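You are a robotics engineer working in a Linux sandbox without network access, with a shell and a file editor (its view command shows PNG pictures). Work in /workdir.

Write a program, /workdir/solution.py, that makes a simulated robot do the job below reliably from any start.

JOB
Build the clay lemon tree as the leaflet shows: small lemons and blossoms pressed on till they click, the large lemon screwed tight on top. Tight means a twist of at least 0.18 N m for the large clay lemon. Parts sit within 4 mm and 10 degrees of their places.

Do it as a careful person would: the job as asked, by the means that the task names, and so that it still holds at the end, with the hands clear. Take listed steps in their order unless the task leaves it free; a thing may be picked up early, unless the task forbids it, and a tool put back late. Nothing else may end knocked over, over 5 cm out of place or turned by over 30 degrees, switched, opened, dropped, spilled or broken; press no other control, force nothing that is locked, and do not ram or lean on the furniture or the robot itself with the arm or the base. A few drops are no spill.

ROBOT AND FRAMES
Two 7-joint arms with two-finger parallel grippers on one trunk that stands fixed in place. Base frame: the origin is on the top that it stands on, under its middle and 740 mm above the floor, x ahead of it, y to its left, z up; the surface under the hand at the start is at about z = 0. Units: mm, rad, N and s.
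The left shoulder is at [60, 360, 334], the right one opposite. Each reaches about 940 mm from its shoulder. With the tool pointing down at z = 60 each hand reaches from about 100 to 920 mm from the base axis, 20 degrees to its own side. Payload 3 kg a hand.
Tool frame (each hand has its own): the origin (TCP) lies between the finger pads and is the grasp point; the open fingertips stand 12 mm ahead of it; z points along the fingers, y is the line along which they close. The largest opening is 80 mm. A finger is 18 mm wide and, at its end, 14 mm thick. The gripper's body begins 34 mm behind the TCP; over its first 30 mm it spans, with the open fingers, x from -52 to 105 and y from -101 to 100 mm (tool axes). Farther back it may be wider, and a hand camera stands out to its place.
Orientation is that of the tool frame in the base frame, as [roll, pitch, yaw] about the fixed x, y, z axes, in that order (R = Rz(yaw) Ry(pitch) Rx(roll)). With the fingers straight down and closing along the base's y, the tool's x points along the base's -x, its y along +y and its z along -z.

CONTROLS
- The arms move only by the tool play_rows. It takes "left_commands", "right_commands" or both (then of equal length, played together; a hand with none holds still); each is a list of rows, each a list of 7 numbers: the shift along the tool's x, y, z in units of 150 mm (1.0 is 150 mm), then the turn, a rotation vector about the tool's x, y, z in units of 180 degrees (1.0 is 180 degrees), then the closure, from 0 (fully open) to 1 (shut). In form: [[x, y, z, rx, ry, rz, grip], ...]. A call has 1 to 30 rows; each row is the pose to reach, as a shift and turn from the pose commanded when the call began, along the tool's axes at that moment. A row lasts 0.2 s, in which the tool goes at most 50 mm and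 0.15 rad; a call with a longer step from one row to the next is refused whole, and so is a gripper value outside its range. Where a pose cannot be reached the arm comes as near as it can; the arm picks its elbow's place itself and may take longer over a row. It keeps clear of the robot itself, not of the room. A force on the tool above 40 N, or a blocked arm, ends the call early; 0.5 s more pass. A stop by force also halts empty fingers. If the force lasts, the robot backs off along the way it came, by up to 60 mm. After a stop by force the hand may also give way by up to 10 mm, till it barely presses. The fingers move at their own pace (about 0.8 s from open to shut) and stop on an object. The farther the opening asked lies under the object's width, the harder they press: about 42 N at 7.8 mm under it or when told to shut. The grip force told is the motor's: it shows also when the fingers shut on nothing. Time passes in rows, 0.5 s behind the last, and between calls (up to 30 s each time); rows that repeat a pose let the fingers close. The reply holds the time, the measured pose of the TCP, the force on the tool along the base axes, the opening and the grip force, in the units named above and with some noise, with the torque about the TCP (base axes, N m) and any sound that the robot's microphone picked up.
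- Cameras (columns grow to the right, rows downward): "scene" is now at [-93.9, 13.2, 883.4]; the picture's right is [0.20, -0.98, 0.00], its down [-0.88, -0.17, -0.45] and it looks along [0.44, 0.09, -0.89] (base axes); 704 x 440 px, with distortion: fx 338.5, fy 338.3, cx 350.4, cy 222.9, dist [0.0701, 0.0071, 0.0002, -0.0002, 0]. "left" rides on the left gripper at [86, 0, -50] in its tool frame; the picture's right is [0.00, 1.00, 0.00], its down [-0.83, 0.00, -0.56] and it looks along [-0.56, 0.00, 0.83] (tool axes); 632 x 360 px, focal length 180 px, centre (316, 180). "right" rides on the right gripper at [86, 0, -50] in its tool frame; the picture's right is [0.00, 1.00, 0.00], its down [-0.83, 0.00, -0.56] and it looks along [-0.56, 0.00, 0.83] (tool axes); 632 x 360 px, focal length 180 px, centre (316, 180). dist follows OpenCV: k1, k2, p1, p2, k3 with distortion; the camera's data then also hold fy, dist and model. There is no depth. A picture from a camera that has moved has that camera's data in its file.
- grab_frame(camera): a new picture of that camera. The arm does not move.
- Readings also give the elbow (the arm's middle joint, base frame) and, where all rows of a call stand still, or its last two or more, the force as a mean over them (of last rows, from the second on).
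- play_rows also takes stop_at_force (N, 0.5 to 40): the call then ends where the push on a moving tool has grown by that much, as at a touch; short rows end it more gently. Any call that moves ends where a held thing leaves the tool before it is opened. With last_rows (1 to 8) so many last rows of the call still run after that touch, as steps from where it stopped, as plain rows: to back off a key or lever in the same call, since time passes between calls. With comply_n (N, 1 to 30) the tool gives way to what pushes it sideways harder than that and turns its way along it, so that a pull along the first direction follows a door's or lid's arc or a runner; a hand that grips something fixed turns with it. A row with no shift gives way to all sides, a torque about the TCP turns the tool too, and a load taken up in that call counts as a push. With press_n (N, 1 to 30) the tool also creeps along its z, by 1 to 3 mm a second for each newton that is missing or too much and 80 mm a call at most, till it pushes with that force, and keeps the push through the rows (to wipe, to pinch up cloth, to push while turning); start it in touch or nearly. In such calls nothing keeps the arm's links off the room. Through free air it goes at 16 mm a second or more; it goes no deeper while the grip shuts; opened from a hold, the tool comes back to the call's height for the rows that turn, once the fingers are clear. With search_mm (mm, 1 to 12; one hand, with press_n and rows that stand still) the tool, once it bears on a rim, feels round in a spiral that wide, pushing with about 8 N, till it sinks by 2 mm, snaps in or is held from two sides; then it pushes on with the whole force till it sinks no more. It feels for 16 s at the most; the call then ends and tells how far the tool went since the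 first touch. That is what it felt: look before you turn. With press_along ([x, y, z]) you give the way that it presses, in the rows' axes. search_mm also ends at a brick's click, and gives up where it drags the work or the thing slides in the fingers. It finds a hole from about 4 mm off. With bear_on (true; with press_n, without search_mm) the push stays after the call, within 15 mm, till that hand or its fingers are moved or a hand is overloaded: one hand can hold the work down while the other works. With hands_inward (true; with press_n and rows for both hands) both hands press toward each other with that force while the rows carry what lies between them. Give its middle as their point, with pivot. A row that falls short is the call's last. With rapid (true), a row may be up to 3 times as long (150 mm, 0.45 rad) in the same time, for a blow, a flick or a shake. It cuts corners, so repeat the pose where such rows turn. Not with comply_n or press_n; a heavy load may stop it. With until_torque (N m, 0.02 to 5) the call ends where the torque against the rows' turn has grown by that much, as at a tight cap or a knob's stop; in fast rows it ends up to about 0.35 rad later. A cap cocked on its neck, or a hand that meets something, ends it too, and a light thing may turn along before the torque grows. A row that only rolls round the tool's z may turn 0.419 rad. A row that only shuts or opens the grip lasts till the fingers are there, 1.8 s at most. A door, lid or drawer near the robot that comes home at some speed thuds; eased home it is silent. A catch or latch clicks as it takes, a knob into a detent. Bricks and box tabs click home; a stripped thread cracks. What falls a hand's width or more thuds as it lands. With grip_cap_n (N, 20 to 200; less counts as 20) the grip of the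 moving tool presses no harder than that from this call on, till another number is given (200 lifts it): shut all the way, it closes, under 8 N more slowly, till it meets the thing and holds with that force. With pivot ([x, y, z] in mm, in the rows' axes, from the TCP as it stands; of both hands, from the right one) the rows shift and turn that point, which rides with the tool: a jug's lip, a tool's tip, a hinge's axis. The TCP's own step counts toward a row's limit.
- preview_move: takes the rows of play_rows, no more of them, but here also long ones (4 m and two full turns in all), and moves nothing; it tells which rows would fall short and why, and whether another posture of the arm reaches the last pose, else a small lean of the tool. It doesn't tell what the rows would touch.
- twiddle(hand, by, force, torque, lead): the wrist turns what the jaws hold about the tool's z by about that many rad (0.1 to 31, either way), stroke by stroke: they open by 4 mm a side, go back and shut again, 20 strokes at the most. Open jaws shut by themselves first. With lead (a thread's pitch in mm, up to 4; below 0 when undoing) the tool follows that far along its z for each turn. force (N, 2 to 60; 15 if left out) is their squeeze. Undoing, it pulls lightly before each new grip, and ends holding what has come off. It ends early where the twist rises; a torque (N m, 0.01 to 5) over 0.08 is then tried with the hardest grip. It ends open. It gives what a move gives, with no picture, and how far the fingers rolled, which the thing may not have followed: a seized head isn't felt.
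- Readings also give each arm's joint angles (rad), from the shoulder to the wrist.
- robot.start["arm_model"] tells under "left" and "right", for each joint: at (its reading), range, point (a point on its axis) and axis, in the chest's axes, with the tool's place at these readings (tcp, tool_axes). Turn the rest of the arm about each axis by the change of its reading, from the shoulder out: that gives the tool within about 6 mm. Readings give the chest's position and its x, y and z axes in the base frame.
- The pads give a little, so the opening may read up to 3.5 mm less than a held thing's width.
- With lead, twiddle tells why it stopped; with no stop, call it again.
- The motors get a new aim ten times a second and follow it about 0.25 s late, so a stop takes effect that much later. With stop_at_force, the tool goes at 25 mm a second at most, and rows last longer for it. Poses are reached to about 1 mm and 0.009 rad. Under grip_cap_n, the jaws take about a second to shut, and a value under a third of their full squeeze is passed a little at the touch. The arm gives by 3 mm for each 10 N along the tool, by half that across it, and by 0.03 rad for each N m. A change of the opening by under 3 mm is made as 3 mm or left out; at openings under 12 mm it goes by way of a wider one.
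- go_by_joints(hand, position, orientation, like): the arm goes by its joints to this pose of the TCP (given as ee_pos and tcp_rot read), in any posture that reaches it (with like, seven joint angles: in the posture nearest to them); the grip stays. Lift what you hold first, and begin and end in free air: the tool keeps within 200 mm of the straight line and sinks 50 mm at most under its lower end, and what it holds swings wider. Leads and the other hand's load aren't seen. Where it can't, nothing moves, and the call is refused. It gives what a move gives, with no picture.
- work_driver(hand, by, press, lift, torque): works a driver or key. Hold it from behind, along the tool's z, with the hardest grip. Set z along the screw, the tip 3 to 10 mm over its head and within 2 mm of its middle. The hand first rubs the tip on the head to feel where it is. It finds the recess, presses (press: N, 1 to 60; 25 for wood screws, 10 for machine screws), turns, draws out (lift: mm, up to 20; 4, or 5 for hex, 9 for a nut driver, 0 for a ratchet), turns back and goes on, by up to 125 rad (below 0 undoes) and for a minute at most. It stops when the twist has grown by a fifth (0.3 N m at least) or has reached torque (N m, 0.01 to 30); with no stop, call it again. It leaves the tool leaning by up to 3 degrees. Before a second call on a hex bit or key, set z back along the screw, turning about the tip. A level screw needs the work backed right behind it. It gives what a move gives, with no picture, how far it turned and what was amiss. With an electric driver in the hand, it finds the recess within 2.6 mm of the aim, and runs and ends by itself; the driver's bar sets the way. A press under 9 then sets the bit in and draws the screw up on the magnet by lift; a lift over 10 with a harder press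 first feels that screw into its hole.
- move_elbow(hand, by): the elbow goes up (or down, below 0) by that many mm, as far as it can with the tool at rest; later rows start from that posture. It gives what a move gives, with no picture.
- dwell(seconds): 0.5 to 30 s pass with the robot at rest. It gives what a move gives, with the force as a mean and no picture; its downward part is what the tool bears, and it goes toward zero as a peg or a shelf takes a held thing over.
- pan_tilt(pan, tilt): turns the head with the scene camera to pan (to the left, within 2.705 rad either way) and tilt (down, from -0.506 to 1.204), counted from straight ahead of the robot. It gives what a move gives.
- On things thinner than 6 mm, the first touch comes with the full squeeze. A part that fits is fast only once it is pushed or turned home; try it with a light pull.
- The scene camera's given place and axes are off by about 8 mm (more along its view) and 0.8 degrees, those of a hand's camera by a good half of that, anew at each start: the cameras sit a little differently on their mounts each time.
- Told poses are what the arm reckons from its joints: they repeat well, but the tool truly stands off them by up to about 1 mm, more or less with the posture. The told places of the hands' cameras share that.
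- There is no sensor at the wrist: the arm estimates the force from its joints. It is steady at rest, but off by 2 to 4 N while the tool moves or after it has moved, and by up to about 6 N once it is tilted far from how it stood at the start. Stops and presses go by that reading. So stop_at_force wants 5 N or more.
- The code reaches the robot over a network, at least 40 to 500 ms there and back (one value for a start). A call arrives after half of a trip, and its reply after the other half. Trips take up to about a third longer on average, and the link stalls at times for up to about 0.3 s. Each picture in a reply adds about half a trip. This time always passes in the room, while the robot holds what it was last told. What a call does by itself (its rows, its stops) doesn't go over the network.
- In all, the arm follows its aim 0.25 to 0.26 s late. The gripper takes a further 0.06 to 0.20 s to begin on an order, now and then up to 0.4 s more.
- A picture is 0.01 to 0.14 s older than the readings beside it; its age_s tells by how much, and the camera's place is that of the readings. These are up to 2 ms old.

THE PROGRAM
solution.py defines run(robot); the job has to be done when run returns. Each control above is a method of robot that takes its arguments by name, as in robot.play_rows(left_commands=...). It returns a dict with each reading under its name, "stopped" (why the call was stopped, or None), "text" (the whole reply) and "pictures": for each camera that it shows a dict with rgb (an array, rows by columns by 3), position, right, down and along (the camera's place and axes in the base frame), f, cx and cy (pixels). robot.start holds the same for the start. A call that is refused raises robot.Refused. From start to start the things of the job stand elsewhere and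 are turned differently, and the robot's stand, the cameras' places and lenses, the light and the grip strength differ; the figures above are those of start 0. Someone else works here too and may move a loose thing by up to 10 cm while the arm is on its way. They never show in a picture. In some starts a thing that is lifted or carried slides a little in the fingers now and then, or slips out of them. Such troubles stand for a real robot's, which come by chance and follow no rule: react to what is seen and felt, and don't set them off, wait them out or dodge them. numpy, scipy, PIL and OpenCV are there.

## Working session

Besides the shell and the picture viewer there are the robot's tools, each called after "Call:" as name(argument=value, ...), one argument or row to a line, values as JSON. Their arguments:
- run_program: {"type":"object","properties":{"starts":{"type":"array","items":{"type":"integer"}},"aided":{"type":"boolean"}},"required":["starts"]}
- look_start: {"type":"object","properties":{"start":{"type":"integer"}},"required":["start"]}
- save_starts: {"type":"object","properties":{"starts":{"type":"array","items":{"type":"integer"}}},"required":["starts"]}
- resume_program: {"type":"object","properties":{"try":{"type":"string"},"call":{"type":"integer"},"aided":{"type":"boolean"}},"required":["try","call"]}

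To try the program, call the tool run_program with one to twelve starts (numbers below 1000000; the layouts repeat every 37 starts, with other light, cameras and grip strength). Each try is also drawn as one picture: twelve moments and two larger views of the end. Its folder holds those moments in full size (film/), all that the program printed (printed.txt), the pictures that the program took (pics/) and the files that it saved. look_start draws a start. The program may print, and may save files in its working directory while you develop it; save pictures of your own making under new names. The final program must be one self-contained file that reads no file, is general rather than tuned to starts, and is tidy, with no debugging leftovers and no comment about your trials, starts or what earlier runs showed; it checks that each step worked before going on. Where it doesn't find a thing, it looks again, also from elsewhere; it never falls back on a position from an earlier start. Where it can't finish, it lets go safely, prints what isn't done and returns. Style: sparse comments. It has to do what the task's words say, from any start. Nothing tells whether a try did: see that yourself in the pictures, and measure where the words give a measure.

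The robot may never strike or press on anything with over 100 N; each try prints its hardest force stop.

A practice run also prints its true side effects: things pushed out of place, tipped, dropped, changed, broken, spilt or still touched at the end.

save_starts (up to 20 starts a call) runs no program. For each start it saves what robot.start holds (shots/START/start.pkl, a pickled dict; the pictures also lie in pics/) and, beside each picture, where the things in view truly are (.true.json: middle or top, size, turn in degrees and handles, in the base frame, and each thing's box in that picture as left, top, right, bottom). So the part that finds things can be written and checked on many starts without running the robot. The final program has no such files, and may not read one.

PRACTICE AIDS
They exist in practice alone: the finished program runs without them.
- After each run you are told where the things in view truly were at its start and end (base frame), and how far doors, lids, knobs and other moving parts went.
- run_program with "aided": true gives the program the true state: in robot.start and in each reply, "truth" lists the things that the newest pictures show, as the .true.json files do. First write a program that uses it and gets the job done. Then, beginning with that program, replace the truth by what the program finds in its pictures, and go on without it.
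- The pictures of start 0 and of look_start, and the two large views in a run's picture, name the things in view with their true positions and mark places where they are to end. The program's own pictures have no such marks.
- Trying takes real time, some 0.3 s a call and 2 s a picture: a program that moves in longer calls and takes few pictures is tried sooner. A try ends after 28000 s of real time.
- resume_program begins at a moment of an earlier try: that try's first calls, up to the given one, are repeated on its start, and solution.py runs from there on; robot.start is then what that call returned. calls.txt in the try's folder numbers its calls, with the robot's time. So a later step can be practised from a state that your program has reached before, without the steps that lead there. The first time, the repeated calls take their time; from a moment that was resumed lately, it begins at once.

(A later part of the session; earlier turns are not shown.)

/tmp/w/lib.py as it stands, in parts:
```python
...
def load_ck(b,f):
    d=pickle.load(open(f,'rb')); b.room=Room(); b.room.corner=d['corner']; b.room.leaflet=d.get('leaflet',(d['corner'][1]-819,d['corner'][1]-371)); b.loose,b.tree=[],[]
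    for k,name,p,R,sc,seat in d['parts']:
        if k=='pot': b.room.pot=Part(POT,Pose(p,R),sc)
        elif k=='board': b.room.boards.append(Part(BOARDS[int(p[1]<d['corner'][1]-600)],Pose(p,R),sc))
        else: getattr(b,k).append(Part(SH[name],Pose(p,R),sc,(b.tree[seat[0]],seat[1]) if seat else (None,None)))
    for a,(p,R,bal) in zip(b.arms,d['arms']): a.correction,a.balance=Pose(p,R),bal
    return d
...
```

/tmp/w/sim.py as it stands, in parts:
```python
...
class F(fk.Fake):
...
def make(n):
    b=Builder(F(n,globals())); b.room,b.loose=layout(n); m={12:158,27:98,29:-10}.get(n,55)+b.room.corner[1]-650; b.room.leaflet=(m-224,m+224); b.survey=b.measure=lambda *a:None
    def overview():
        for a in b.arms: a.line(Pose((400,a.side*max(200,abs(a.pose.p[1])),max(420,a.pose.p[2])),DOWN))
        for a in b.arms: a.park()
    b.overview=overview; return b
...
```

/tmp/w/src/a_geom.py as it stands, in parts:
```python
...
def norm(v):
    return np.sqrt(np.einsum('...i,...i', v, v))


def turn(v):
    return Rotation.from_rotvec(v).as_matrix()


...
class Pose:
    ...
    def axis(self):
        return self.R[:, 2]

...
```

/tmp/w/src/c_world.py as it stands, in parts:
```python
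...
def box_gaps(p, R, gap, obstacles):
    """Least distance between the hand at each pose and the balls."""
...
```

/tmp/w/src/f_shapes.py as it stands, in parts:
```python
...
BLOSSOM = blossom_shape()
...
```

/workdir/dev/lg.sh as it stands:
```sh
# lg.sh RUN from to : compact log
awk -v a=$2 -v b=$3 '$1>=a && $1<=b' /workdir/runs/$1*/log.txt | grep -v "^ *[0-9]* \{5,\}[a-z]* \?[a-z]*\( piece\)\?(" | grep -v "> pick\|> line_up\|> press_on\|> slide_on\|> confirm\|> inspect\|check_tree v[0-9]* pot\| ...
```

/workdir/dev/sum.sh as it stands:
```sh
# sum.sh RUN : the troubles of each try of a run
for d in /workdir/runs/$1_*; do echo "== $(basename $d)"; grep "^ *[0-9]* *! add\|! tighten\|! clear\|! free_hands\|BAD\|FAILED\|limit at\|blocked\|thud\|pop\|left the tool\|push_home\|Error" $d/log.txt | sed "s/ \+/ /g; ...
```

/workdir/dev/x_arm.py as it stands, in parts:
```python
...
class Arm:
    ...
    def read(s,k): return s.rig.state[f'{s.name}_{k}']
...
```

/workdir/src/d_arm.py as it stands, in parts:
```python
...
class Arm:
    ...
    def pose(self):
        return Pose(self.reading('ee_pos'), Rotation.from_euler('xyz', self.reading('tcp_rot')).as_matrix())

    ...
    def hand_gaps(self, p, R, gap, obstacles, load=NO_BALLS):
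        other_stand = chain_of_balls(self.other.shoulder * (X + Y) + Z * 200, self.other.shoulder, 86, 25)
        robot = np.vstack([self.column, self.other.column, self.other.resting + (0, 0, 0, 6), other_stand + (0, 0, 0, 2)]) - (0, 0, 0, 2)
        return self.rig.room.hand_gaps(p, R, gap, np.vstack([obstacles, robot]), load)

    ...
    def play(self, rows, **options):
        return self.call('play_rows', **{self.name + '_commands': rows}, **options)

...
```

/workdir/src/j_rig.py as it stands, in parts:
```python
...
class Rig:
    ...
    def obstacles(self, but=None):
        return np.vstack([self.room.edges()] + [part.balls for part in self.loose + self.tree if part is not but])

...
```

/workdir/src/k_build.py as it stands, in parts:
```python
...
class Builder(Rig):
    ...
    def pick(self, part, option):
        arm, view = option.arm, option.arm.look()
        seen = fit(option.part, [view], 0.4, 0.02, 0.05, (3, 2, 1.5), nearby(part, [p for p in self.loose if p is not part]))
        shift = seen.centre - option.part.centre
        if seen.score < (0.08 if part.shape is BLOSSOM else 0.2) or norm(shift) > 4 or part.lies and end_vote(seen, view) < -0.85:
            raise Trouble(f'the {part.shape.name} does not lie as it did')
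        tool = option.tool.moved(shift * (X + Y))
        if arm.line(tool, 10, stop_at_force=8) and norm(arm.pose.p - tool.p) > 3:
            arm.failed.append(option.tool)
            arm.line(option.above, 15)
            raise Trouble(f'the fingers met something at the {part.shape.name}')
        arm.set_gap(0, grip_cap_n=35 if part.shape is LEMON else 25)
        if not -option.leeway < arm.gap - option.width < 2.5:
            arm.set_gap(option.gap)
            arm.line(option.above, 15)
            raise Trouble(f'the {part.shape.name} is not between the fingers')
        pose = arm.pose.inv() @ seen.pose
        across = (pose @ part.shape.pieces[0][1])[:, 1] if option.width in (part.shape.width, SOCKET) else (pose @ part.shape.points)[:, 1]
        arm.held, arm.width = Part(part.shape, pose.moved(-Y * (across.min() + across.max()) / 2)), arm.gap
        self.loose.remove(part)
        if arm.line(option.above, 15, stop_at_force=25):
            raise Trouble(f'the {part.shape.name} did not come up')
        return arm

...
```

```bash
cd /workdir; F='s/play_rows //; s/'"'"'//g; s/ \+/ /g; s/ ray [-0-9.]*//; s/ h-\?[0-9]* y\(-\?[0-9]*\)[.0-9]*/ y\1/; s/{by.*lead: 0.8}//; s/stop_at_force/saf/'; awk '$1>=773' runs/033_start68/log.txt | grep -v "genexpr\|board(" | sed "$F" | cut -c1-200 | head -64
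```

```text
 773 . l {saf: 6} (310.2 49.9 226.6) F (-4 1 3) gap 41.8 stopped in row 4 (left hand): touch
 774 . l {saf: 7} (310.2 49.9 226.6) F (-4 2 4) gap 41.8 stopped in row 2 (left hand): touch
 775 . l {press_n: 9, search_mm: 4} (308.8 51.3 216.8) F (-6 1 3) gap 41.8 the left tool went since the first touch: [-1.5, 1.4, -9.9] stopped in row 2 (left hand): it sank and bears again, or is held
 777 > confirm left
 779 fit check_tree v130 pot(309.7 49.8 -1.1) t0 y24 s0.10 d (0.0 -0.0 -0.0) rot (0.0 0.0 0.0)
 779 fit check_tree v130 pot(311.9 48.4 -1.1) t0 y24 s0.14 d (2.2 -1.5 0.0) rot (0.0 0.0 0.1)
 779 fit in_place v130 large lemon(312.8 48.9 188.7) t6 y148 s0.32 d (0.7 0.1 0.7) rot (-2.4 -5.0 3.9)
 779 fit in_place v130 large lemon(313.0 48.6 188.9) t6 y138 s0.33 d (0.7 0.1 -6.2) rot (-2.5 -5.5 -5.4)
 779 > tighten
 784 approach opt[right c0.3 (310 50 218) z(0.00 0.00 -1.00) x(-0.0 -1.0 0.0) g56] 
 785 . r {saf: 8} (309.5 48.8 217.8) F (1 0 1) gap 55.3
 786 . twiddle r  (312.7 51.4 217.2) F (1 2 0) gap 62.5 fingers rolled: 12.008 strokes: 6
 787 . twiddle r  (317.9 48.1 216.1) F (0 -0 0) gap 63.1 fingers rolled: 12.008 strokes: 5
 788 . twiddle r  (317.7 48.3 215.9) F (-0 -0 -0) gap 62.9 fingers rolled: 1.117 strokes: 3 stopped: the twist at the wrist rose to the torque asked for
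 790 > confirm right
 792 fit check_tree v131 pot(309.7 49.8 -1.1) t0 y24 s0.00 d (0.0 0.0 0.0) rot (0.0 0.0 0.0)
 792 fit check_tree v131 pot(309.7 49.8 -1.1) t0 y24 s0.00 d (0.0 0.0 0.0) rot (0.0 0.0 0.0)
 792 > free_hands
 792 > survey
 835 fit locate_pot v143 pot(317.5 47.6 -0.3) t0 y36 s0.35 d (7.8 -2.2 0.8) rot (0.0 -0.0 12.6)
 915 REFUSED go_by_joints it found no way there; nothing left (1.45 -0.99 -0.89 2.69 -0.72 1.48 0.14) (1.66 -1.39 -1.19 2.95 -1.25 1.44 -1.83)
 917 REFUSED go_by_joints it found no way there; nothing left (1.53 -1.16 -1.02 2.82 -0.96 1.43 -0.86) (1.66 -1.39 -1.19 2.95 -1.25 1.44 -1.83)
 919 REFUSED go_by_joints it found no way there; nothing left (1.56 -1.21 -1.08 2.89 -1.07 1.37 -1.38) (1.66 -1.39 -1.19 2.95 -1.25 1.44 -1.83)
 946 < survey v175 (-105.0 651.0 0.0) (-165 283) pot(317.5 47.6 -0.3) t0 y36 s0.35 [(-2.4 -2.8 9.3), (1.1 2.7 -0.4)]
 953 fit in_place v177 large lemon(316.1 48.7 186.8) t1 y156 s0.01 d (-1.0 1.2 -0.0) rot (-0.2 0.9 -0.4)
 959 fit in_place v179 large lemon(316.2 48.8 186.6) t1 y157 s0.01 d (-0.9 1.0 -0.2) rot (0.5 0.8 0.3)
 965 fit in_place v181 large lemon(316.7 48.5 186.8) t0 y157 s0.01 d (-0.7 0.9 0.0) rot (-0.1 0.3 0.4)
 971 fit in_place v183 large lemon(316.4 48.6 186.9) t1 y156 s0.01 d (-0.9 1.1 0.1) rot (-0.0 0.5 -0.1)
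```

View /workdir/runs/033_start68/film.png

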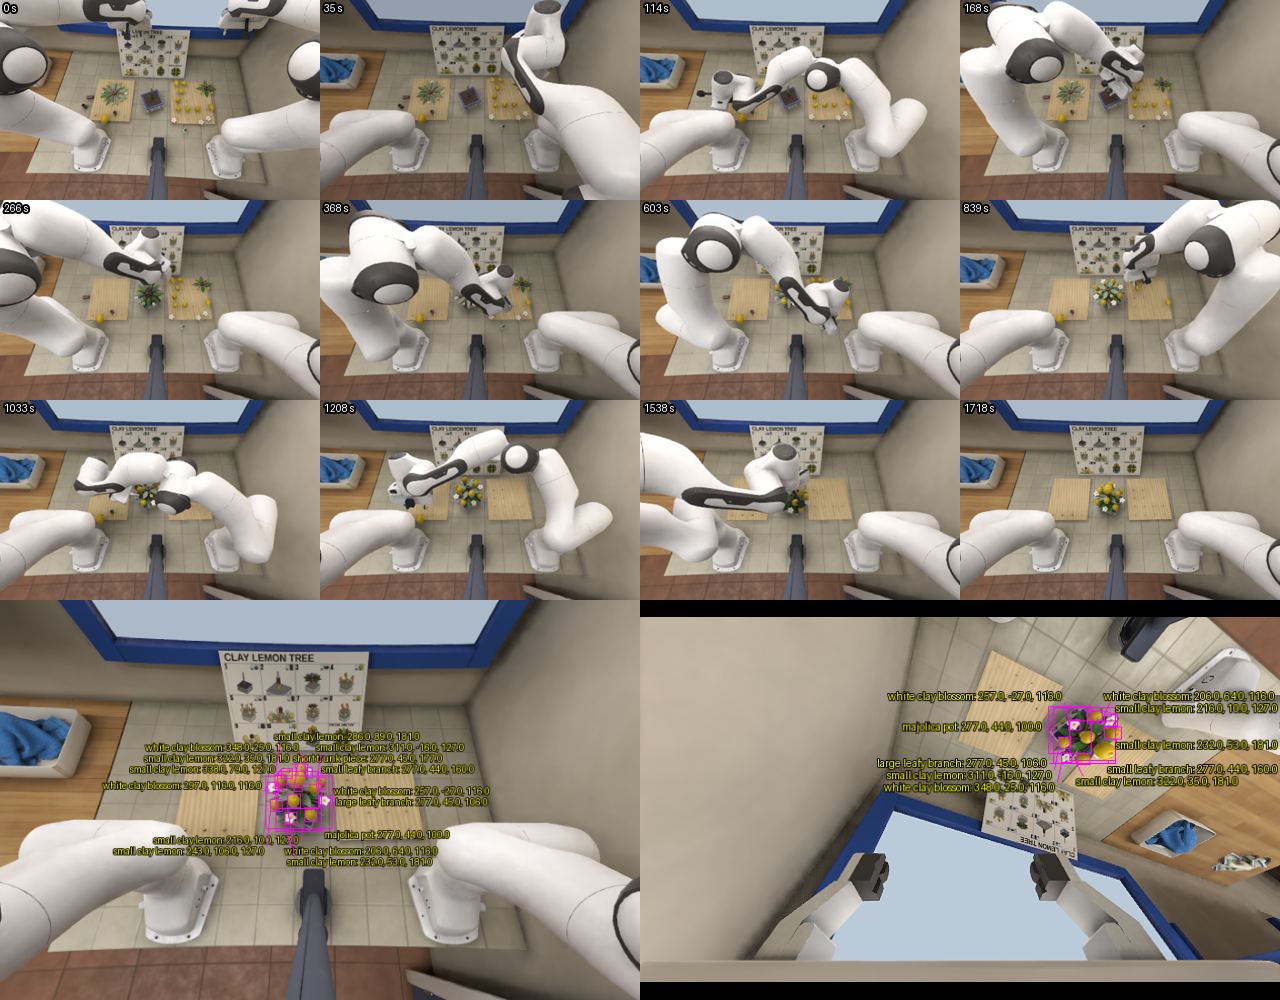

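```bash
cd /workdir; F='s/play_rows //; s/'"'"'//g; s/ \+/ /g; s/ ray [-0-9.]*//; s/ h-\?[0-9]* y\(-\?[0-9]*\)[.0-9]*//; s/stop_at_force/saf/; s/ x([-0-9. ]*)//'; for r in 41 51; do echo == $r; grep -B6 "! add.*fell short" runs/033_start$r/log.txt | grep -v "genexpr\|board(\|! pick\|! shove\|! put_down" | sed "$F" | cut -c1-290 | head -24; done
```

```text
== 41
 115 fit pick v20 large branch(368.4 307.5 6.4) t0 s0.72 d (0.3 -1.1 0.4) rot (0.2 -0.3 -0.0)
 116 . r {saf: 8} (368.5 307.8 28.5) F (-1 1 3) gap 40.9
 117 . r {saf: 8} (368.5 307.9 28.5) F (-2 -0 7) gap 40.9
 118 . r {saf: 8} (368.5 308.3 28.4) F (-2 -3 12) gap 40.3
 119 . r {saf: 8} (368.6 308.3 28.4) F (-2 -0 16) gap 40.3
 119 ! add Trouble(the right arm fell short)
--
 620 . l {saf: 8} (184.0 -310.3 31.3) F (-1 -1 1) gap 0.0
 621 . l {saf: 10} (179.3 -305.1 31.5) F (0 1 1) gap 0.0 left hand out of reach, approached as far as the arm can: row 3 (row 3: the arm would meet the robots body; short by 5.0 mm and 0.0 rad)
 622 . l {saf: 10} (179.3 -305.2 31.5) F (0 1 1) gap 0.0 left hand out of reach, approached as far as the arm can: row 1 (row 1: the arm would meet the robots body; short by 4.0 mm and 0.0 rad)
 623 . l {saf: 10} (179.3 -305.2 31.5) F (0 1 1) gap 0.0 left hand out of reach, approached as far as the arm can: row 1 (row 1: the arm would meet the robots body; short by 4.0 mm and 0.0 rad)
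 624 . l {saf: 10} (179.3 -305.2 31.5) F (0 1 1) gap 0.0 left hand out of reach, approached as far as the arm can: row 1 (row 1: the arm would meet the robots body; short by 4.0 mm and 0.0 rad)
 624 ! add Trouble(the left arm fell short)
--
 698 . l {saf: 8} (182.4 -309.9 32.1) F (-1 0 3) gap 0.0
 699 . l {saf: 10} (180.3 -307.4 32.1) F (-2 -2 2) gap 0.0 left hand out of reach, approached as far as the arm can: row 2 (row 2: the arm would meet the robots body; short by 4.0 mm and 0.0 rad)
 700 . l {saf: 10} (180.3 -307.4 32.0) F (-2 -2 2) gap 0.0 left hand out of reach, approached as far as the arm can: row 1 (row 1: the arm would meet the robots body; short by 4.0 mm and 0.0 rad)
 701 . l {saf: 10} (180.3 -307.4 32.1) F (-2 -1 2) gap 0.0 left hand out of reach, approached as far as the arm can: row 1 (row 1: the arm would meet the robots body; short by 4.0 mm and 0.0 rad)
 702 . l {saf: 10} (180.3 -307.4 32.0) F (-2 -1 2) gap 0.0 left hand out of reach, approached as far as the arm can: row 1 (row 1: the arm would meet the robots body; short by 4.0 mm and 0.0 rad)
 702 ! add Trouble(the left arm fell short)
--
 777 . l {saf: 8} (182.8 -309.5 31.5) F (1 -2 3) gap 0.0
 778 . l {saf: 10} (180.2 -306.8 31.8) F (1 -1 2) gap 0.0 left hand out of reach, approached as far as the arm can: row 2 (row 2: the arm would meet the robots body; short by 4.0 mm and 0.0 rad)
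 779 . l {saf: 10} (180.2 -306.8 31.7) F (1 -1 2) gap 0.0 left hand out of reach, approached as far as the arm can: row 1 (row 1: the arm would meet the robots body; short by 4.0 mm and 0.0 rad)
== 51
 438 . l {saf: 8} (166.7 -280.9 27.4) F (0 1 -0) gap 0.0
 439 . l {saf: 10} (167.7 -286.0 26.6) F (-2 0 1) gap 0.0 left hand out of reach, approached as far as the arm can: row 3 (row 3: the arm would meet the robots body; short by 6.0 mm and 0.0 rad)
 440 . l {saf: 10} (167.8 -286.0 26.8) F (-2 0 1) gap 0.0 left hand out of reach, approached as far as the arm can: row 1 (row 1: the arm would meet the robots body; short by 4.0 mm and 0.0 rad)
 441 . l {saf: 10} (167.8 -286.0 26.7) F (-2 0 1) gap 0.0 left hand out of reach, approached as far as the arm can: row 1 (row 1: the arm would meet the robots body; short by 4.0 mm and 0.0 rad)
 442 . l {saf: 10} (167.8 -286.0 26.7) F (-2 0 1) gap 0.0 left hand out of reach, approached as far as the arm can: row 1 (row 1: the arm would meet the robots body; short by 4.0 mm and 0.0 rad)
 442 ! add Trouble(the left arm fell short)
--
 516 . l {saf: 8} (166.0 -274.4 32.3) F (1 1 1) gap 0.0
 517 . l {saf: 10} (167.9 -285.9 31.7) F (0 1 -0) gap 0.0 left hand out of reach, approached as far as the arm can: row 4 (row 4: the arm would meet the robots body; short by 4.0 mm and 0.0 rad)
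 518 . l {saf: 10} (168.0 -285.8 31.8) F (0 1 -0) gap 0.0 left hand out of reach, approached as far as the arm can: row 1 (row 1: the arm would meet the robots body; short by 4.0 mm and 0.0 rad)
 519 . l {saf: 10} (168.0 -285.9 31.8) F (0 1 -0) gap 0.0 left hand out of reach, approached as far as the arm can: row 1 (row 1: the arm would meet the robots body; short by 4.0 mm and 0.0 rad)
 520 . l {saf: 10} (167.9 -285.8 31.8) F (0 1 -0) gap 0.0 left hand out of reach, approached as far as the arm can: row 1 (row 1: the arm would meet the robots body; short by 4.0 mm and 0.0 rad)
 520 ! add Trouble(the left arm fell short)
--
 595 . l {saf: 8} (166.0 -274.1 31.4) F (-2 1 0) gap 0.0
 596 . l {saf: 10} (168.2 -285.5 31.4) F (0 2 -1) gap 0.0 left hand out of reach, approached as far as the arm can: row 4 (row 4: the arm would meet the robots body; short by 5.0 mm and 0.0 rad)
 597 . l {saf: 10} (168.3 -285.5 31.5) F (0 2 -1) gap 0.0 left hand out of reach, approached as far as the arm can: row 1 (row 1: the arm would meet the robots body; short by 4.0 mm and 0.0 rad)
 598 . l {saf: 10} (168.3 -285.5 31.5) F (0 2 -1) gap 0.0 left hand out of reach, approached as far as the arm can: row 1 (row 1: the arm would meet the robots body; short by 4.0 mm and 0.0 rad)
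 599 . l {saf: 10} (168.3 -285.5 31.5) F (0 2 -1) gap 0.0 left hand out of reach, approached as far as the arm can: row 1 (row 1: the arm would meet the robots body; short by 4.0 mm and 0.0 rad)
 599 ! add Trouble(the left arm fell short)
--
 674 . l {saf: 8} (165.9 -274.4 31.6) F (-0 2 -0) gap 0.0
 675 . l {saf: 10} (167.4 -286.2 31.3) F (-0 1 -1) gap 0.0 left hand out of reach, approached as far as the arm can: row 4 (row 4: the arm would meet the robots body; short by 4.0 mm and 0.0 rad)
 676 . l {saf: 10} (167.5 -286.1 31.3) F (-0 1 -1) gap 0.0 left hand out of reach, approached as far as the arm can: row 1 (row 1: the arm would meet the robots body; short by 4.0 mm and 0.0 rad)
```

```bash
cd /workdir; cat > /tmp/rs2.py <<'E'
__name__='x'; exec(open('/workdir/dev/sim.py').read()); import builtins; P=builtins.print
rnd=np.random.default_rng(0)
for n,f in ((4,'runs/033_start41/ck10.pkl'),(14,'runs/033_start51/ck10.pkl'),(31,'/tmp/dbg31.pkl')):
    b=make(n); b.overview(); load_ck(b,f); foot=b.arms[1].shoulder*(X+Y)
    part=min(b.loose,key=lambda p:norm(p.centre-foot)); b.loose=[p for p in b.loose if p.shape is not BLOSSOM or p is part]; obs=b.obstacles(part); col=b.arms[1].column-(0,0,0,2); a=b.arms[0]
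    pts=part.pose@part.shape.points; mid=(pts.min(0)+pts.max(0))/2
    P(n,part.shape.name,mid.round(),part.pose.axis.round(2),'radial',norm((mid-foot)[:2]).round(),'top',pts[:,2].max().round())
    N=30000; br=rnd.uniform(1.2,2.4,N); ahead=np.column_stack([np.cos(br),np.sin(br),0*br]); side=np.cross(Z,ahead)
    lean=rnd.uniform(-.75,1.2,N); yaw=br+np.where(lean>0,1,-1)*np.pi/2+rnd.uniform(-.6,.6,N); 
    R=np.array([turn(Z*y)@turn(Y*l)@turn(Z*np.pi*0)@np.diag([1.,-1,-1]) for y,l in zip(yaw,-lean)])
    R=np.where((R[:,0,2]>0)[:,None,None],turn(Z*np.pi)@R,R)
    h=rnd.uniform(3,19,N); aside=rnd.uniform(-12,6,N)
    tip=mid*(X+Y)-ahead*rnd.uniform(30,42,N)[:,None]+side*aside[:,None]
    p=tip-R[:,:,2]*8*(X+Y)+Z*(h+12*np.cos(lean)+9*np.abs(np.sin(lean)))[:,None]
    G=np.full((N,3),99.); live=np.ones(N,bool)
    for d in (0*ahead,ahead*60,ahead*20,ahead*40,Z*50+0*ahead):
        q=(p+d)[live]; g=np.column_stack([box_gaps(q,R[live],0,col),b.room.hand_gaps(q,R[live],0,obs),box_gaps(q,R[live],0,part.balls) if not d[:,:2].any() else np.full(len(q),99)])
        G[live]=np.minimum(G[live],g); live=G.min(1)>0
    ok=np.nonzero((G[:,1:].min(1)>1.5)&live)[0]; P('  ',len(ok))
    for k in ok[np.argsort(-G[ok,0])][:7]: P('  ',G[k].round(),'bearing %.0f lean %.0f h %.0f aside %.0f'%(np.degrees(br[k]),np.degrees(lean[k]),h[k],aside[k]),'x',R[k][:,0].round(2))
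E
python /tmp/rs2.py
```

```text
4 blossom [ 159. -280.   14.] [-0.9   0.24  0.37] radial 127.0 top 28.0
   1582
   [32.  3. 11.] bearing 130 lean 57 h 16 aside -9 x [-0.43 -0.33  0.84]
   [32.  2. 12.] bearing 128 lean -36 h 18 aside -12 x [ 0.63  0.52 -0.58]
   [31.  5. 13.] bearing 122 lean 56 h 18 aside -11 x [-0.39 -0.4   0.83]
   [31.  6. 12.] bearing 125 lean 57 h 18 aside -10 x [-0.5  -0.21  0.84]
   [31.  4. 15.] bearing 120 lean 58 h 17 aside -11 x [-0.41 -0.35  0.85]
   [31.  3. 12.] bearing 129 lean 56 h 15 aside -9 x [-0.39 -0.39  0.83]
   [30.  4. 11.] bearing 122 lean 57 h 18 aside -11 x [-0.36 -0.41  0.84]
14 blossom [ 167. -313.   14.] [-0.9  -0.21  0.37] radial 117.0 top 27.0
   535
   [21.  2. 12.] bearing 115 lean 54 h 15 aside -11 x [-0.5  -0.3   0.81]
   [20.  4. 17.] bearing 107 lean 55 h 16 aside -11 x [-0.55 -0.17  0.81]
   [20.  4. 19.] bearing 113 lean 55 h 15 aside -8 x [-0.53 -0.2   0.82]
   [19.  2. 10.] bearing 117 lean 55 h 15 aside -9 x [-0.5  -0.29  0.82]
   [19.  3. 11.] bearing 112 lean 55 h 14 aside -9 x [-0.57 -0.1   0.82]
   [19.  3. 18.] bearing 107 lean 57 h 17 aside -9 x [-0.54 -0.04  0.84]
   [18.  4. 17.] bearing 107 lean 54 h 15 aside -12 x [-0.59 -0.08  0.8 ]
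31 small lemon [ 165. -323.   15.] [ 0.99 -0.12  0.03] radial 111.0 top 31.0
   420
   [17.  2. 10.] bearing 112 lean 59 h 18 aside -12 x [-0.51 -0.07  0.86]
   [16.  2.  7.] bearing 112 lean 59 h 19 aside -12 x [-0.51 -0.06  0.86]
   [16.  2.  9.] bearing 104 lean 55 h 13 aside -11 x [-0.55 -0.16  0.82]
   [15.  4.  3.] bearing 121 lean 56 h 16 aside -11 x [-0.49 -0.28  0.83]
   [15.  3.  9.] bearing 96 lean 58 h 17 aside -12 x [-0.53 -0.1   0.84]
   [15.  3.  9.] bearing 109 lean 55 h 16 aside -12 x [-0.44 -0.37  0.82]
   [14.  7.  5.] bearing 108 lean 54 h 18 aside -10 x [-0.58 -0.02  0.81]
```

```bash
cd /workdir && wc -l src/*.py && cat src/k_build.py
```

```text
  155 src/a_geom.py
   47 src/b_kin.py
  128 src/c_world.py
  265 src/d_arm.py
   59 src/e_calib.py
  141 src/f_shapes.py
  146 src/g_fit.py
  205 src/h_plan.py
  201 src/i_find.py
  165 src/j_rig.py
  402 src/k_build.py
 1914 total

# ---------------------------------------------------------------- building the tree

STEPS = [LONG_TRUNK, BIG_BRANCH] + [LEMON] * 4 + [BLOSSOM] * 4 + [LONG_TRUNK, SMALL_BRANCH] + [LEMON] * 4 + [SHORT_TRUNK, BIG_LEMON]
# The tilts from which a part settles well when it is let go, each with its cost.
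RESTING = {LEMON: ((0, 1), (90, 3)), BIG_LEMON: ((90, 0),), BIG_BRANCH: ((0, 0),), SMALL_BRANCH: ((0, 0),),
           BLOSSOM: ((0, 0), (12, 3), (70, 14), (85, 15), (100, 16)),
           LONG_TRUNK: ((0, 0), (15, 3), (90, 14)), SHORT_TRUNK: ((0, 0), (15, 1), (30, 3), (90, 14))}
PEG_HEIGHT, SQUARE_PART, THREAD_START, TWIST = 11.0, 170.0, 189.0, 0.3


def held_part(arm):
    return replace(arm.held, pose=arm.pose @ arm.held.pose)


def peg_pose(branch, index):
    """The seat of a level branch under the peg's tip, leaning outward as the branch does when it is pressed."""
    seat = branch.shape.pegs[index][1]
    tip = branch.pose @ (seat + Z * PEG_HEIGHT)
    return Pose((*tip[:2], branch.pose.p[2] + seat[2]), turn(np.cross(Z, unit(tip - branch.pose.p)) * deg(3)))


class Builder(Rig):
    def __init__(self, robot):
        super().__init__(robot)
        self.unseen = []

    @property
    def stack(self):
        return [part for part in self.tree if part.shape not in FRUIT]

    @property
    def top(self):
        return POT_TOP + sum(part.shape.height for part in self.stack)

    def goals(self, shape):
        if shape in FRUIT:
            branch, colour = self.stack[-1], 'yellow' if shape is LEMON else 'white'
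            taken = [part.seat for part in self.tree]
            return [Goal(peg_pose(branch, i), -45 * Z, SPINS, peg=i)
                    for i, (cup, _) in enumerate(branch.shape.pegs) if cup == colour and (branch, i) not in taken]
        heights = [THREAD_START] if shape is BIG_LEMON else sorted({max(self.top, z) for z in (168, 160, 150, 130, 105, 0)})
        return [Goal(self.room.pot.pose @ Pose(Z * z), Z * (z - ROD_TOP - 25), QUARTERS if shape.pegs else SPINS, (z - self.top) / 200 + 5 * (z > self.top + 75))
                for z in heights]

    def resting_goals(self, part):
        """Open places to put the part down: upright if it stands well, or else with its top towards an arm."""
        shape, goals = part.shape, []
        for spot, cost in self.free_spots(part):
            towards = min((arm.shoulder - spot for arm in self.arms), key=norm) * (X + Y)
            for tilt, extra in RESTING[shape] + ((np.degrees(part.tilt), 30),) * (not shape.pegs):
                for bearing in SPINS[::3] if tilt else [0.0]:
                    askew = 0.7 * abs(angle(heading(bearing), towards) - 0.8) * (tilt > 50)
                    goals.append(Goal(rest_pose(shape, spot, tilt, bearing), -50 * Z, SPINS, cost + extra + askew))
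        return goals

    # taking

    def go_to_best(self, plan):
        """Brings an arm to the approach pose of the best option that it can get to."""
        for _ in range(8):
            option = plan()
            if option is NOTHING:
                break
            if not option.arm.held and abs(option.arm.gap - option.gap) > 1:
                option.arm.set_gap(option.gap)
            if option.arm.approach(option):
                return option
        return NOTHING

    def go_to_goal(self, arm, goals):
        option = self.go_to_best(lambda: best_option(arm, placings(arm.held, goals, arm.width + 9), self.obstacles(), arm.load))
        if option is NOTHING:
            raise Trouble(f'the {arm.held.shape.name} cannot be brought to its place in this grasp')
        return option

    def pick(self, part, option):
        arm, view = option.arm, option.arm.look()
        seen = fit(option.part, [view], 0.4, 0.02, 0.05, (3, 2, 1.5), nearby(part, [p for p in self.loose if p is not part]))
        shift = seen.centre - option.part.centre
        if seen.score < (0.08 if part.shape is BLOSSOM else 0.2) or norm(shift) > 4 or part.lies and end_vote(seen, view) < -0.85:
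            raise Trouble(f'the {part.shape.name} does not lie as it did')
        tool = option.tool.moved(shift * (X + Y))
        if arm.line(tool, 10, stop_at_force=8) and norm(arm.pose.p - tool.p) > 3:
            arm.failed.append(option.tool)
            arm.line(option.above, 15)
            raise Trouble(f'the fingers met something at the {part.shape.name}')
        arm.set_gap(0, grip_cap_n=35 if part.shape is LEMON else 25)
        if not -option.leeway < arm.gap - option.width < 2.5:
            arm.set_gap(option.gap)
            arm.line(option.above, 15)
            raise Trouble(f'the {part.shape.name} is not between the fingers')
        pose = arm.pose.inv() @ seen.pose
        across = (pose @ part.shape.pieces[0][1])[:, 1] if option.width in (part.shape.width, SOCKET) else (pose @ part.shape.points)[:, 1]
        arm.held, arm.width = Part(part.shape, pose.moved(-Y * (across.min() + across.max()) / 2)), arm.gap
        self.loose.remove(part)
        if arm.line(option.above, 15, stop_at_force=25):
            raise Trouble(f'the {part.shape.name} did not come up')
        return arm

    def check_hold(self, arm, view, keen=False):
        """Measures how the part sits in the fingers now. Of a round one, the camera sees only a slide across its sight."""
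        part = held_part(arm)
        if arm.gap < arm.width - 6:
            raise Trouble(f'the {part.shape.name} has slipped out')
        if arm.held.lies and end_vote(part, view) < -0.85:
            arm.held = arm.held.flipped
            raise Trouble(f'the {part.shape.name} is held the wrong way round')
        if part.shape.pegs:
            kept, slid = fit(part, [view], 0.2, 0.01, 0.01, (2, 1.5)), fit(part, [view], 2.0, 0.15, 0.1, (8, 6, 4, 2.5, 1.5))
            if slid.score > max(0.35, kept.score + (0 if keen else 0.15)):
                arm.held.pose = arm.pose.inv() @ slid.pose
            return
        slid = fit(part, [view], 3.0, 0.01, 0.03, (7, 4, 2.5, 1.5))
        across = unit(np.cross(part.centre - view.pose.p, arm.pose.R[:, 1]))
        slide = (slid.centre - part.centre) @ across
        if slid.score > 0.2 and (keen or abs(slide) > part.shape.width / 15):
            arm.held.pose = arm.pose.inv() @ part.pose.moved(across * slide)

    def release(self, arm, above):
        arm.set_gap(arm.width + 9)
        arm.held = None
        arm.line(arm.pose.moved(Z * (above.p - arm.pose.p)), 16)

    def put_down(self, arm):
        held = arm.held
        option = self.go_to_goal(arm, self.resting_goals(held_part(arm)))
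        self.check_hold(arm, arm.look())
        tool = option.tool
        lowest = ((tool @ held.pose) @ held.shape.points)[:, 2].min() - self.room.floor(option.part.centre)
        arm.line(tool.moved(-Z * (lowest + 0.5)), 5, stop_at_force=6)
        self.loose.append(held_part(arm))
        self.release(arm, option.above)

    def plan_shift(self, part):
        return plan_transfer(self.arms, part, self.resting_goals(part), self.obstacles(part), shifting_turns(part))

    def plan_mount(self, part, limit=np.inf):
        return plan_transfer(self.arms, part, self.goals(part.shape), self.obstacles(part), mounting_turns(part), limit)

    def shift_one(self, parts):
        """Puts the first of the parts that can be taken down where, and so that, it is easier to take."""
        for part in parts:
            if self.plan_shift(part) is not NOTHING:
                self.inspect(part)
                option = self.go_to_best(lambda: self.plan_shift(part))
                if option is not NOTHING:
                    self.put_down(self.pick(part, option))
                    return True
        return False

    def shove(self, part):
        """Pushes a part that cannot be grasped out of its corner."""
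        strokes = np.array([heading(bearing) * length for bearing in deg(np.arange(0, 360, 10)) for length in (55, 85)])
        costs = 2 * self.crowding(part.centre * (X + Y) + strokes, part)
        option = self.go_to_best(lambda: plan_shove(self.arms, part, zip(costs, strokes), self.obstacles(part)))
        if option is not NOTHING:
            arm = option.arm
            if not arm.line(option.tool, 10, stop_at_force=8):
                arm.line(option.tool.moved(option.part.pose.p - part.pose.p), 4, stop_at_force=10)
                part.pose = option.part.pose
            arm.line(arm.pose.moved(Z * 50), 16)
            self.survey()

    def fetch(self, shape):
        """Takes a part of that shape in a grasp that brings it to the tree; rather than use an awkward one, it shifts the part first."""
        for limit in (13, 16) + (np.inf,) * 6:
            parts = sorted((p for p in self.loose if p.shape is shape), key=lambda p: p.tilt + (p.score < 0.35) + self.random.uniform(0, 0.3))
            if not parts:
                raise Trouble(f'no {shape.name} was found')
            part = next((p for p in parts if self.plan_mount(p, limit) is not NOTHING), parts[0])
            self.inspect(part)
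            option = self.go_to_best(lambda: self.plan_mount(part, limit))
            if option is not NOTHING:
                return self.pick(part, option)
            neighbours = sorted(nearby(part, [p for p in self.loose if p not in parts]), key=lambda p: norm(p.centre - part.centre))
            if limit < np.inf:
                self.shift_one([part])
            elif not self.shift_one([part] + [p for p in parts + neighbours if p is not part]):
                self.shove(part)
        raise Trouble(f'no grasp brings the {shape.name} to the tree')

    def clear_around_pot(self):
        """Moves parts away that the grown tree would make hard to take."""
        pot = self.room.pot.pose
        crown = place_balls(pot, balls(lathe([(75, 100), (70, 130), (46, 180)], sides=16), 18))
        for part in sorted(self.loose, key=lambda p: -norm(p.centre - pot.p)):
            if norm((part.centre - pot.p)[:2]) < 200 and part.shape is not BIG_BRANCH:
                candidates, obstacles = [c for lean in ALL_LEANS for c in grasps(part, lean)], self.obstacles(part)
                limit = min(easiest(self.arms, candidates, obstacles, 9).cost, 9) + 3
                if easiest(self.arms, candidates, np.vstack([obstacles, crown]), limit) is NOTHING:
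                    self.shift_one([part])

    # mounting

    def check_tree(self, view, held=()):
        """Measures the pot and the top branch again; a branch can tip and turn a little on the rod."""
        kept = fit(self.room.pot, [view], (0.15, 0.15, 0.05), 0.001, 0.003, (3, 2, 1.5), self.tree + list(held))
        moved = fit(self.room.pot, [view], (5, 5, 0.05), 0.001, 0.1, (9, 6, 4, 2, 1.5), self.tree + list(held))
        seen = moved if moved.score > max(kept.score + 0.15, 0.4) else kept
        if seen.score > 0.25:
            self.move_pot(seen)
        branch = next((part for part in self.tree[::-1] if part.shape.pegs), None)
        if branch:
            others = [part for part in self.tree if part is not branch] + list(held)
            seen = max((fit(replace(branch, pose=branch.pose.turned(Z * spin)), [view], (0.5, 0.5, 0.3), 0.06, 0.04, (6, 4, 2, 1.5), others)
                        for spin in deg([0, 9, -9])), key=lambda p: p.score)
        if seen.score < (0.2 if len(self.tree) < len(STEPS) - 2 else 0.1):
            raise Trouble('the tree has been moved')
        if branch:
            for part in self.tree:
                if part.seat[0] is branch:
                    part.pose = seen.pose @ branch.pose.inv() @ part.pose
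            branch.pose = seen.pose

    def line_up(self, arm, again):
        """Brings the held part over a goal, and tells the goal and the tool pose there after a last look."""
        shape = arm.held.shape
        for _ in range(3):
            goals = self.goals(shape)
            option = self.go_to_goal(arm, goals)
            view = arm.look()
            self.check_hold(arm, view, again)
            self.check_tree(view, [held_part(arm)])
            goal = self.goals(shape)[goals.index(option.goal)]
            pose = goal.pose @ option.goal.pose.inv() @ option.part.pose
            if not shape.pegs:
                now = held_part(arm).pose.R
                pose = Pose(goal.pose.p, swing(now[:, 2], goal.pose.axis) @ now)
            tool = pose @ arm.held.pose.inv()
            if norm(tool.p - option.tool.p) < 5 and norm(turn_of(tool.R @ option.tool.R.T)) < 0.12:
                return goal, tool
        raise Trouble(f'the {shape.name} cannot be brought to the tree in this grasp')

    def lower(self, arm, tool, depth):
        """Lowers the held part from over a tip, that high above the tool pose, till it is there or bears on something."""
        arm.heard = ''
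        if arm.line(tool.moved(Z * (depth + 5)), 12, 1.0, stop_at_force=10):
            raise Trouble(f'the {arm.held.shape.name} met something over the tree')
        arm.line(tool, 4, stop_at_force=6)

    def press_on(self, arm):
        shape, branch = arm.held.shape, self.stack[-1]
        for again in (False, True, True):
            goal, tool = self.line_up(arm, again)
            seat, above = branch.shape.pegs[goal.peg][1], tool.moved(-goal.way)
            self.lower(arm, tool, (branch.pose @ seat - goal.pose.p)[2] + PEG_HEIGHT)
            arm.push(-Z, 9, 5)
            if arm.pose.p[2] > tool.p[2] + 2.5:
                arm.push(-Z, 9, 2, search_mm=4)
            for force in (13, 18, 23, 28):
                off = arm.pose.p - tool.p
                if 'snap' in arm.heard or norm(off[:2]) > 6 or not -14 < off[2] < 4 or arm.push(-Z, force, 8)['stopped']:
                    break
            if 'snap' not in arm.heard:
                deepest = arm.pose
                arm.line(deepest.moved(Z * 20), 15)
                if 'snap' in arm.heard:
                    arm.line(deepest, 4, stop_at_force=6)
            if 'snap' in arm.heard:
                spin = held_part(arm).pose.R
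                self.tree.append(Part(shape, Pose(branch.pose @ seat, swing(spin[:, 2], branch.pose.axis) @ spin), seat=(branch, goal.peg)))
                return self.release(arm, above)
            arm.line(above, 16, stop_at_force=20)
        raise Trouble(f'the {shape.name} did not click')

    def slide_on(self, arm):
        shape = arm.held.shape
        for again in (False, True, True):
            goal, tool = self.line_up(arm, again)
            self.lower(arm, tool, ROD_TOP - goal.pose.p[2])
            threaded = tool.p[2] + max(4, SQUARE_PART - goal.pose.p[2])
            if arm.pose.p[2] > tool.p[2] + 4:
                arm.line(tool, 3, stop_at_force=7)
            if arm.pose.p[2] > threaded:
                arm.push(-Z, 9, 2, search_mm=4)
            if arm.pose.p[2] < threaded and norm((arm.pose.p - tool.p)[:2]) < 6:
                spin, height = held_part(arm).pose.R, THREAD_START if shape is BIG_LEMON else self.top
                self.tree.append(Part(shape, Pose(self.room.pot.pose.p + Z * height, swing(spin[:, 2], Z) @ spin)))
                return self.release(arm, tool.moved(-goal.way))
            arm.line(arm.pose.moved(Z * (tool.p - goal.way - arm.pose.p)), 16, stop_at_force=20)
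        raise Trouble(f'the {shape.name} did not go on the rod')

    def push_home(self, seen):
        """Takes hold of the newest part of the tree where it is seen to hang, and pushes it down."""
        candidates, obstacles = [c for lean in LEANS for c in grasps(seen, lean)], self.obstacles(self.tree[-1])
        option = self.go_to_best(lambda: easiest(self.arms, candidates, obstacles))
        if option is not NOTHING:
            arm = option.arm
            if not arm.line(option.tool, 10, stop_at_force=8):
                arm.set_gap(0, grip_cap_n=30)
                arm.push(-Z, 25 if seen.shape in FRUIT else 8, 12)
                arm.set_gap(option.gap)
            arm.line(option.above, 16)

    def in_place(self, views=()):
        """Whether the newest part of the tree is seen in its place; one that hangs too high is pushed home."""
        part, others = self.tree[-1], self.tree[:-1] + [self.room.pot]
        rises = (0, 7) if part.shape in FRUIT + (BIG_LEMON,) else np.arange(0, ROD_TOP - part.pose.p[2], 8)
        for attempt in range(4):
            views = views if views and not attempt else self.close_views(part.centre)
            fits = [fit(replace(part, pose=part.pose.moved(Z * rise)), views, 1.2, 0.06, 0.1, (4, 2.5, 1.5), others) for rise in rises]
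            seen = max(fits, key=lambda p: p.score + 0.08 * (p is fits[0]))
            if seen.score > 0.2 and norm(seen.centre - part.centre) < 3.5:
                part.pose = seen.pose if part.shape.pegs else part.pose
                return True
            if attempt and seen.score > 0.3:
                self.push_home(seen)
        return False

    def confirm(self, arm):
        """Sees that the newest part stayed on the tree; if it is not seen there, it is looked for elsewhere."""
        with contextlib.suppress(Trouble):
            view = arm.look()
            if not self.tree[-1].shape.pegs:
                self.check_tree(view)
            if self.in_place([view]):
                return
        part, pot = self.tree.pop(), self.room.pot.pose
        self.free_hands()
        self.survey()
        part.pose = self.room.pot.pose @ pot.inv() @ part.pose
        self.loose = [other for other in self.loose if other.shape is not part.shape or norm((other.centre - part.centre)[:2]) > 15]
        if sum(other.shape is part.shape for other in self.loose + self.tree) == KIT[part.shape]:
            raise Trouble(f'the {part.shape.name} did not stay on the tree')
        self.tree.append(part)
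        if not self.in_place():
            self.unseen.append(part.shape.name)

    def tighten(self):
        lemon = self.tree[-1]
        for _ in range(3):
            candidates = [Option(0.0, Pose(lemon.pose.p + Z * 30, tool_axes(spin)), -50 * Z, BIG_LEMON.width + 14) for spin in SPINS]
            option = self.go_to_best(lambda: easiest(self.arms, candidates, self.obstacles(lemon)))
            if option is NOTHING:
                break
            arm = option.arm
            arm.heard = ''
            if not arm.line(option.tool, 10, stop_at_force=8):
                for _ in range(6):
                    reply = arm.call('twiddle', hand=arm.name, by=12.0, force=15, torque=TWIST, lead=0.8)
                    if reply['stopped']:
                        break
                arm.set_gap(option.gap)
            arm.line(arm.pose.moved(Z * 50), 16)
            if 'torque asked for' in arm.heard:
                lemon.pose.p[2] = self.top - BIG_LEMON.height
                return self.confirm(arm)
        raise Trouble('the large lemon did not get tight')

    # the whole job

    def free_hands(self):
        for arm in self.arms:
            if arm.held and arm.gap < arm.width - 6:
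                arm.held = None
            for _ in range(4):
                if not arm.parked and arm.gaps(arm.q[None], self.obstacles())[0] < 10:
                    arm.line(arm.pose.moved(Z * 25), 16, stop_at_force=15)
            if arm.held:
                self.put_down(arm)

    def persist(self, action, *arguments):
        for attempt in range(6):
            try:
                if attempt:
                    self.free_hands()
                    self.survey()
                return action(*arguments)
            except Trouble as trouble:
                print(f'Trying again: {trouble}')
        raise Trouble('too many tries failed')

    def add(self, shape, count):
        if len(self.tree) < count:
            arm = self.fetch(shape)
            (self.press_on if shape in FRUIT else self.slide_on)(arm)
            self.confirm(arm)

    def build(self):
        self.overview()
        self.measure()
        for count, shape in enumerate(STEPS, 1):
            if shape is BIG_BRANCH:
                self.persist(self.clear_around_pot)
            self.persist(self.add, shape, count)
        self.persist(self.tighten)


def run(robot):
    builder = Builder(robot)
    try:
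        builder.build()
        print(f'Not seen in place: {", ".join(builder.unseen)}.' if builder.unseen else 'The lemon tree is built.')
    except Trouble as trouble:
        left = [shape.name for shape in STEPS[len(builder.tree):]] + ['tightening the large lemon']
        print(f'Not finished: {trouble}. Still to do: {", ".join(left)}.')
        with contextlib.suppress(Trouble):
            builder.free_hands()
    for arm in builder.arms:
        with contextlib.suppress(Trouble):
            arm.park()
```

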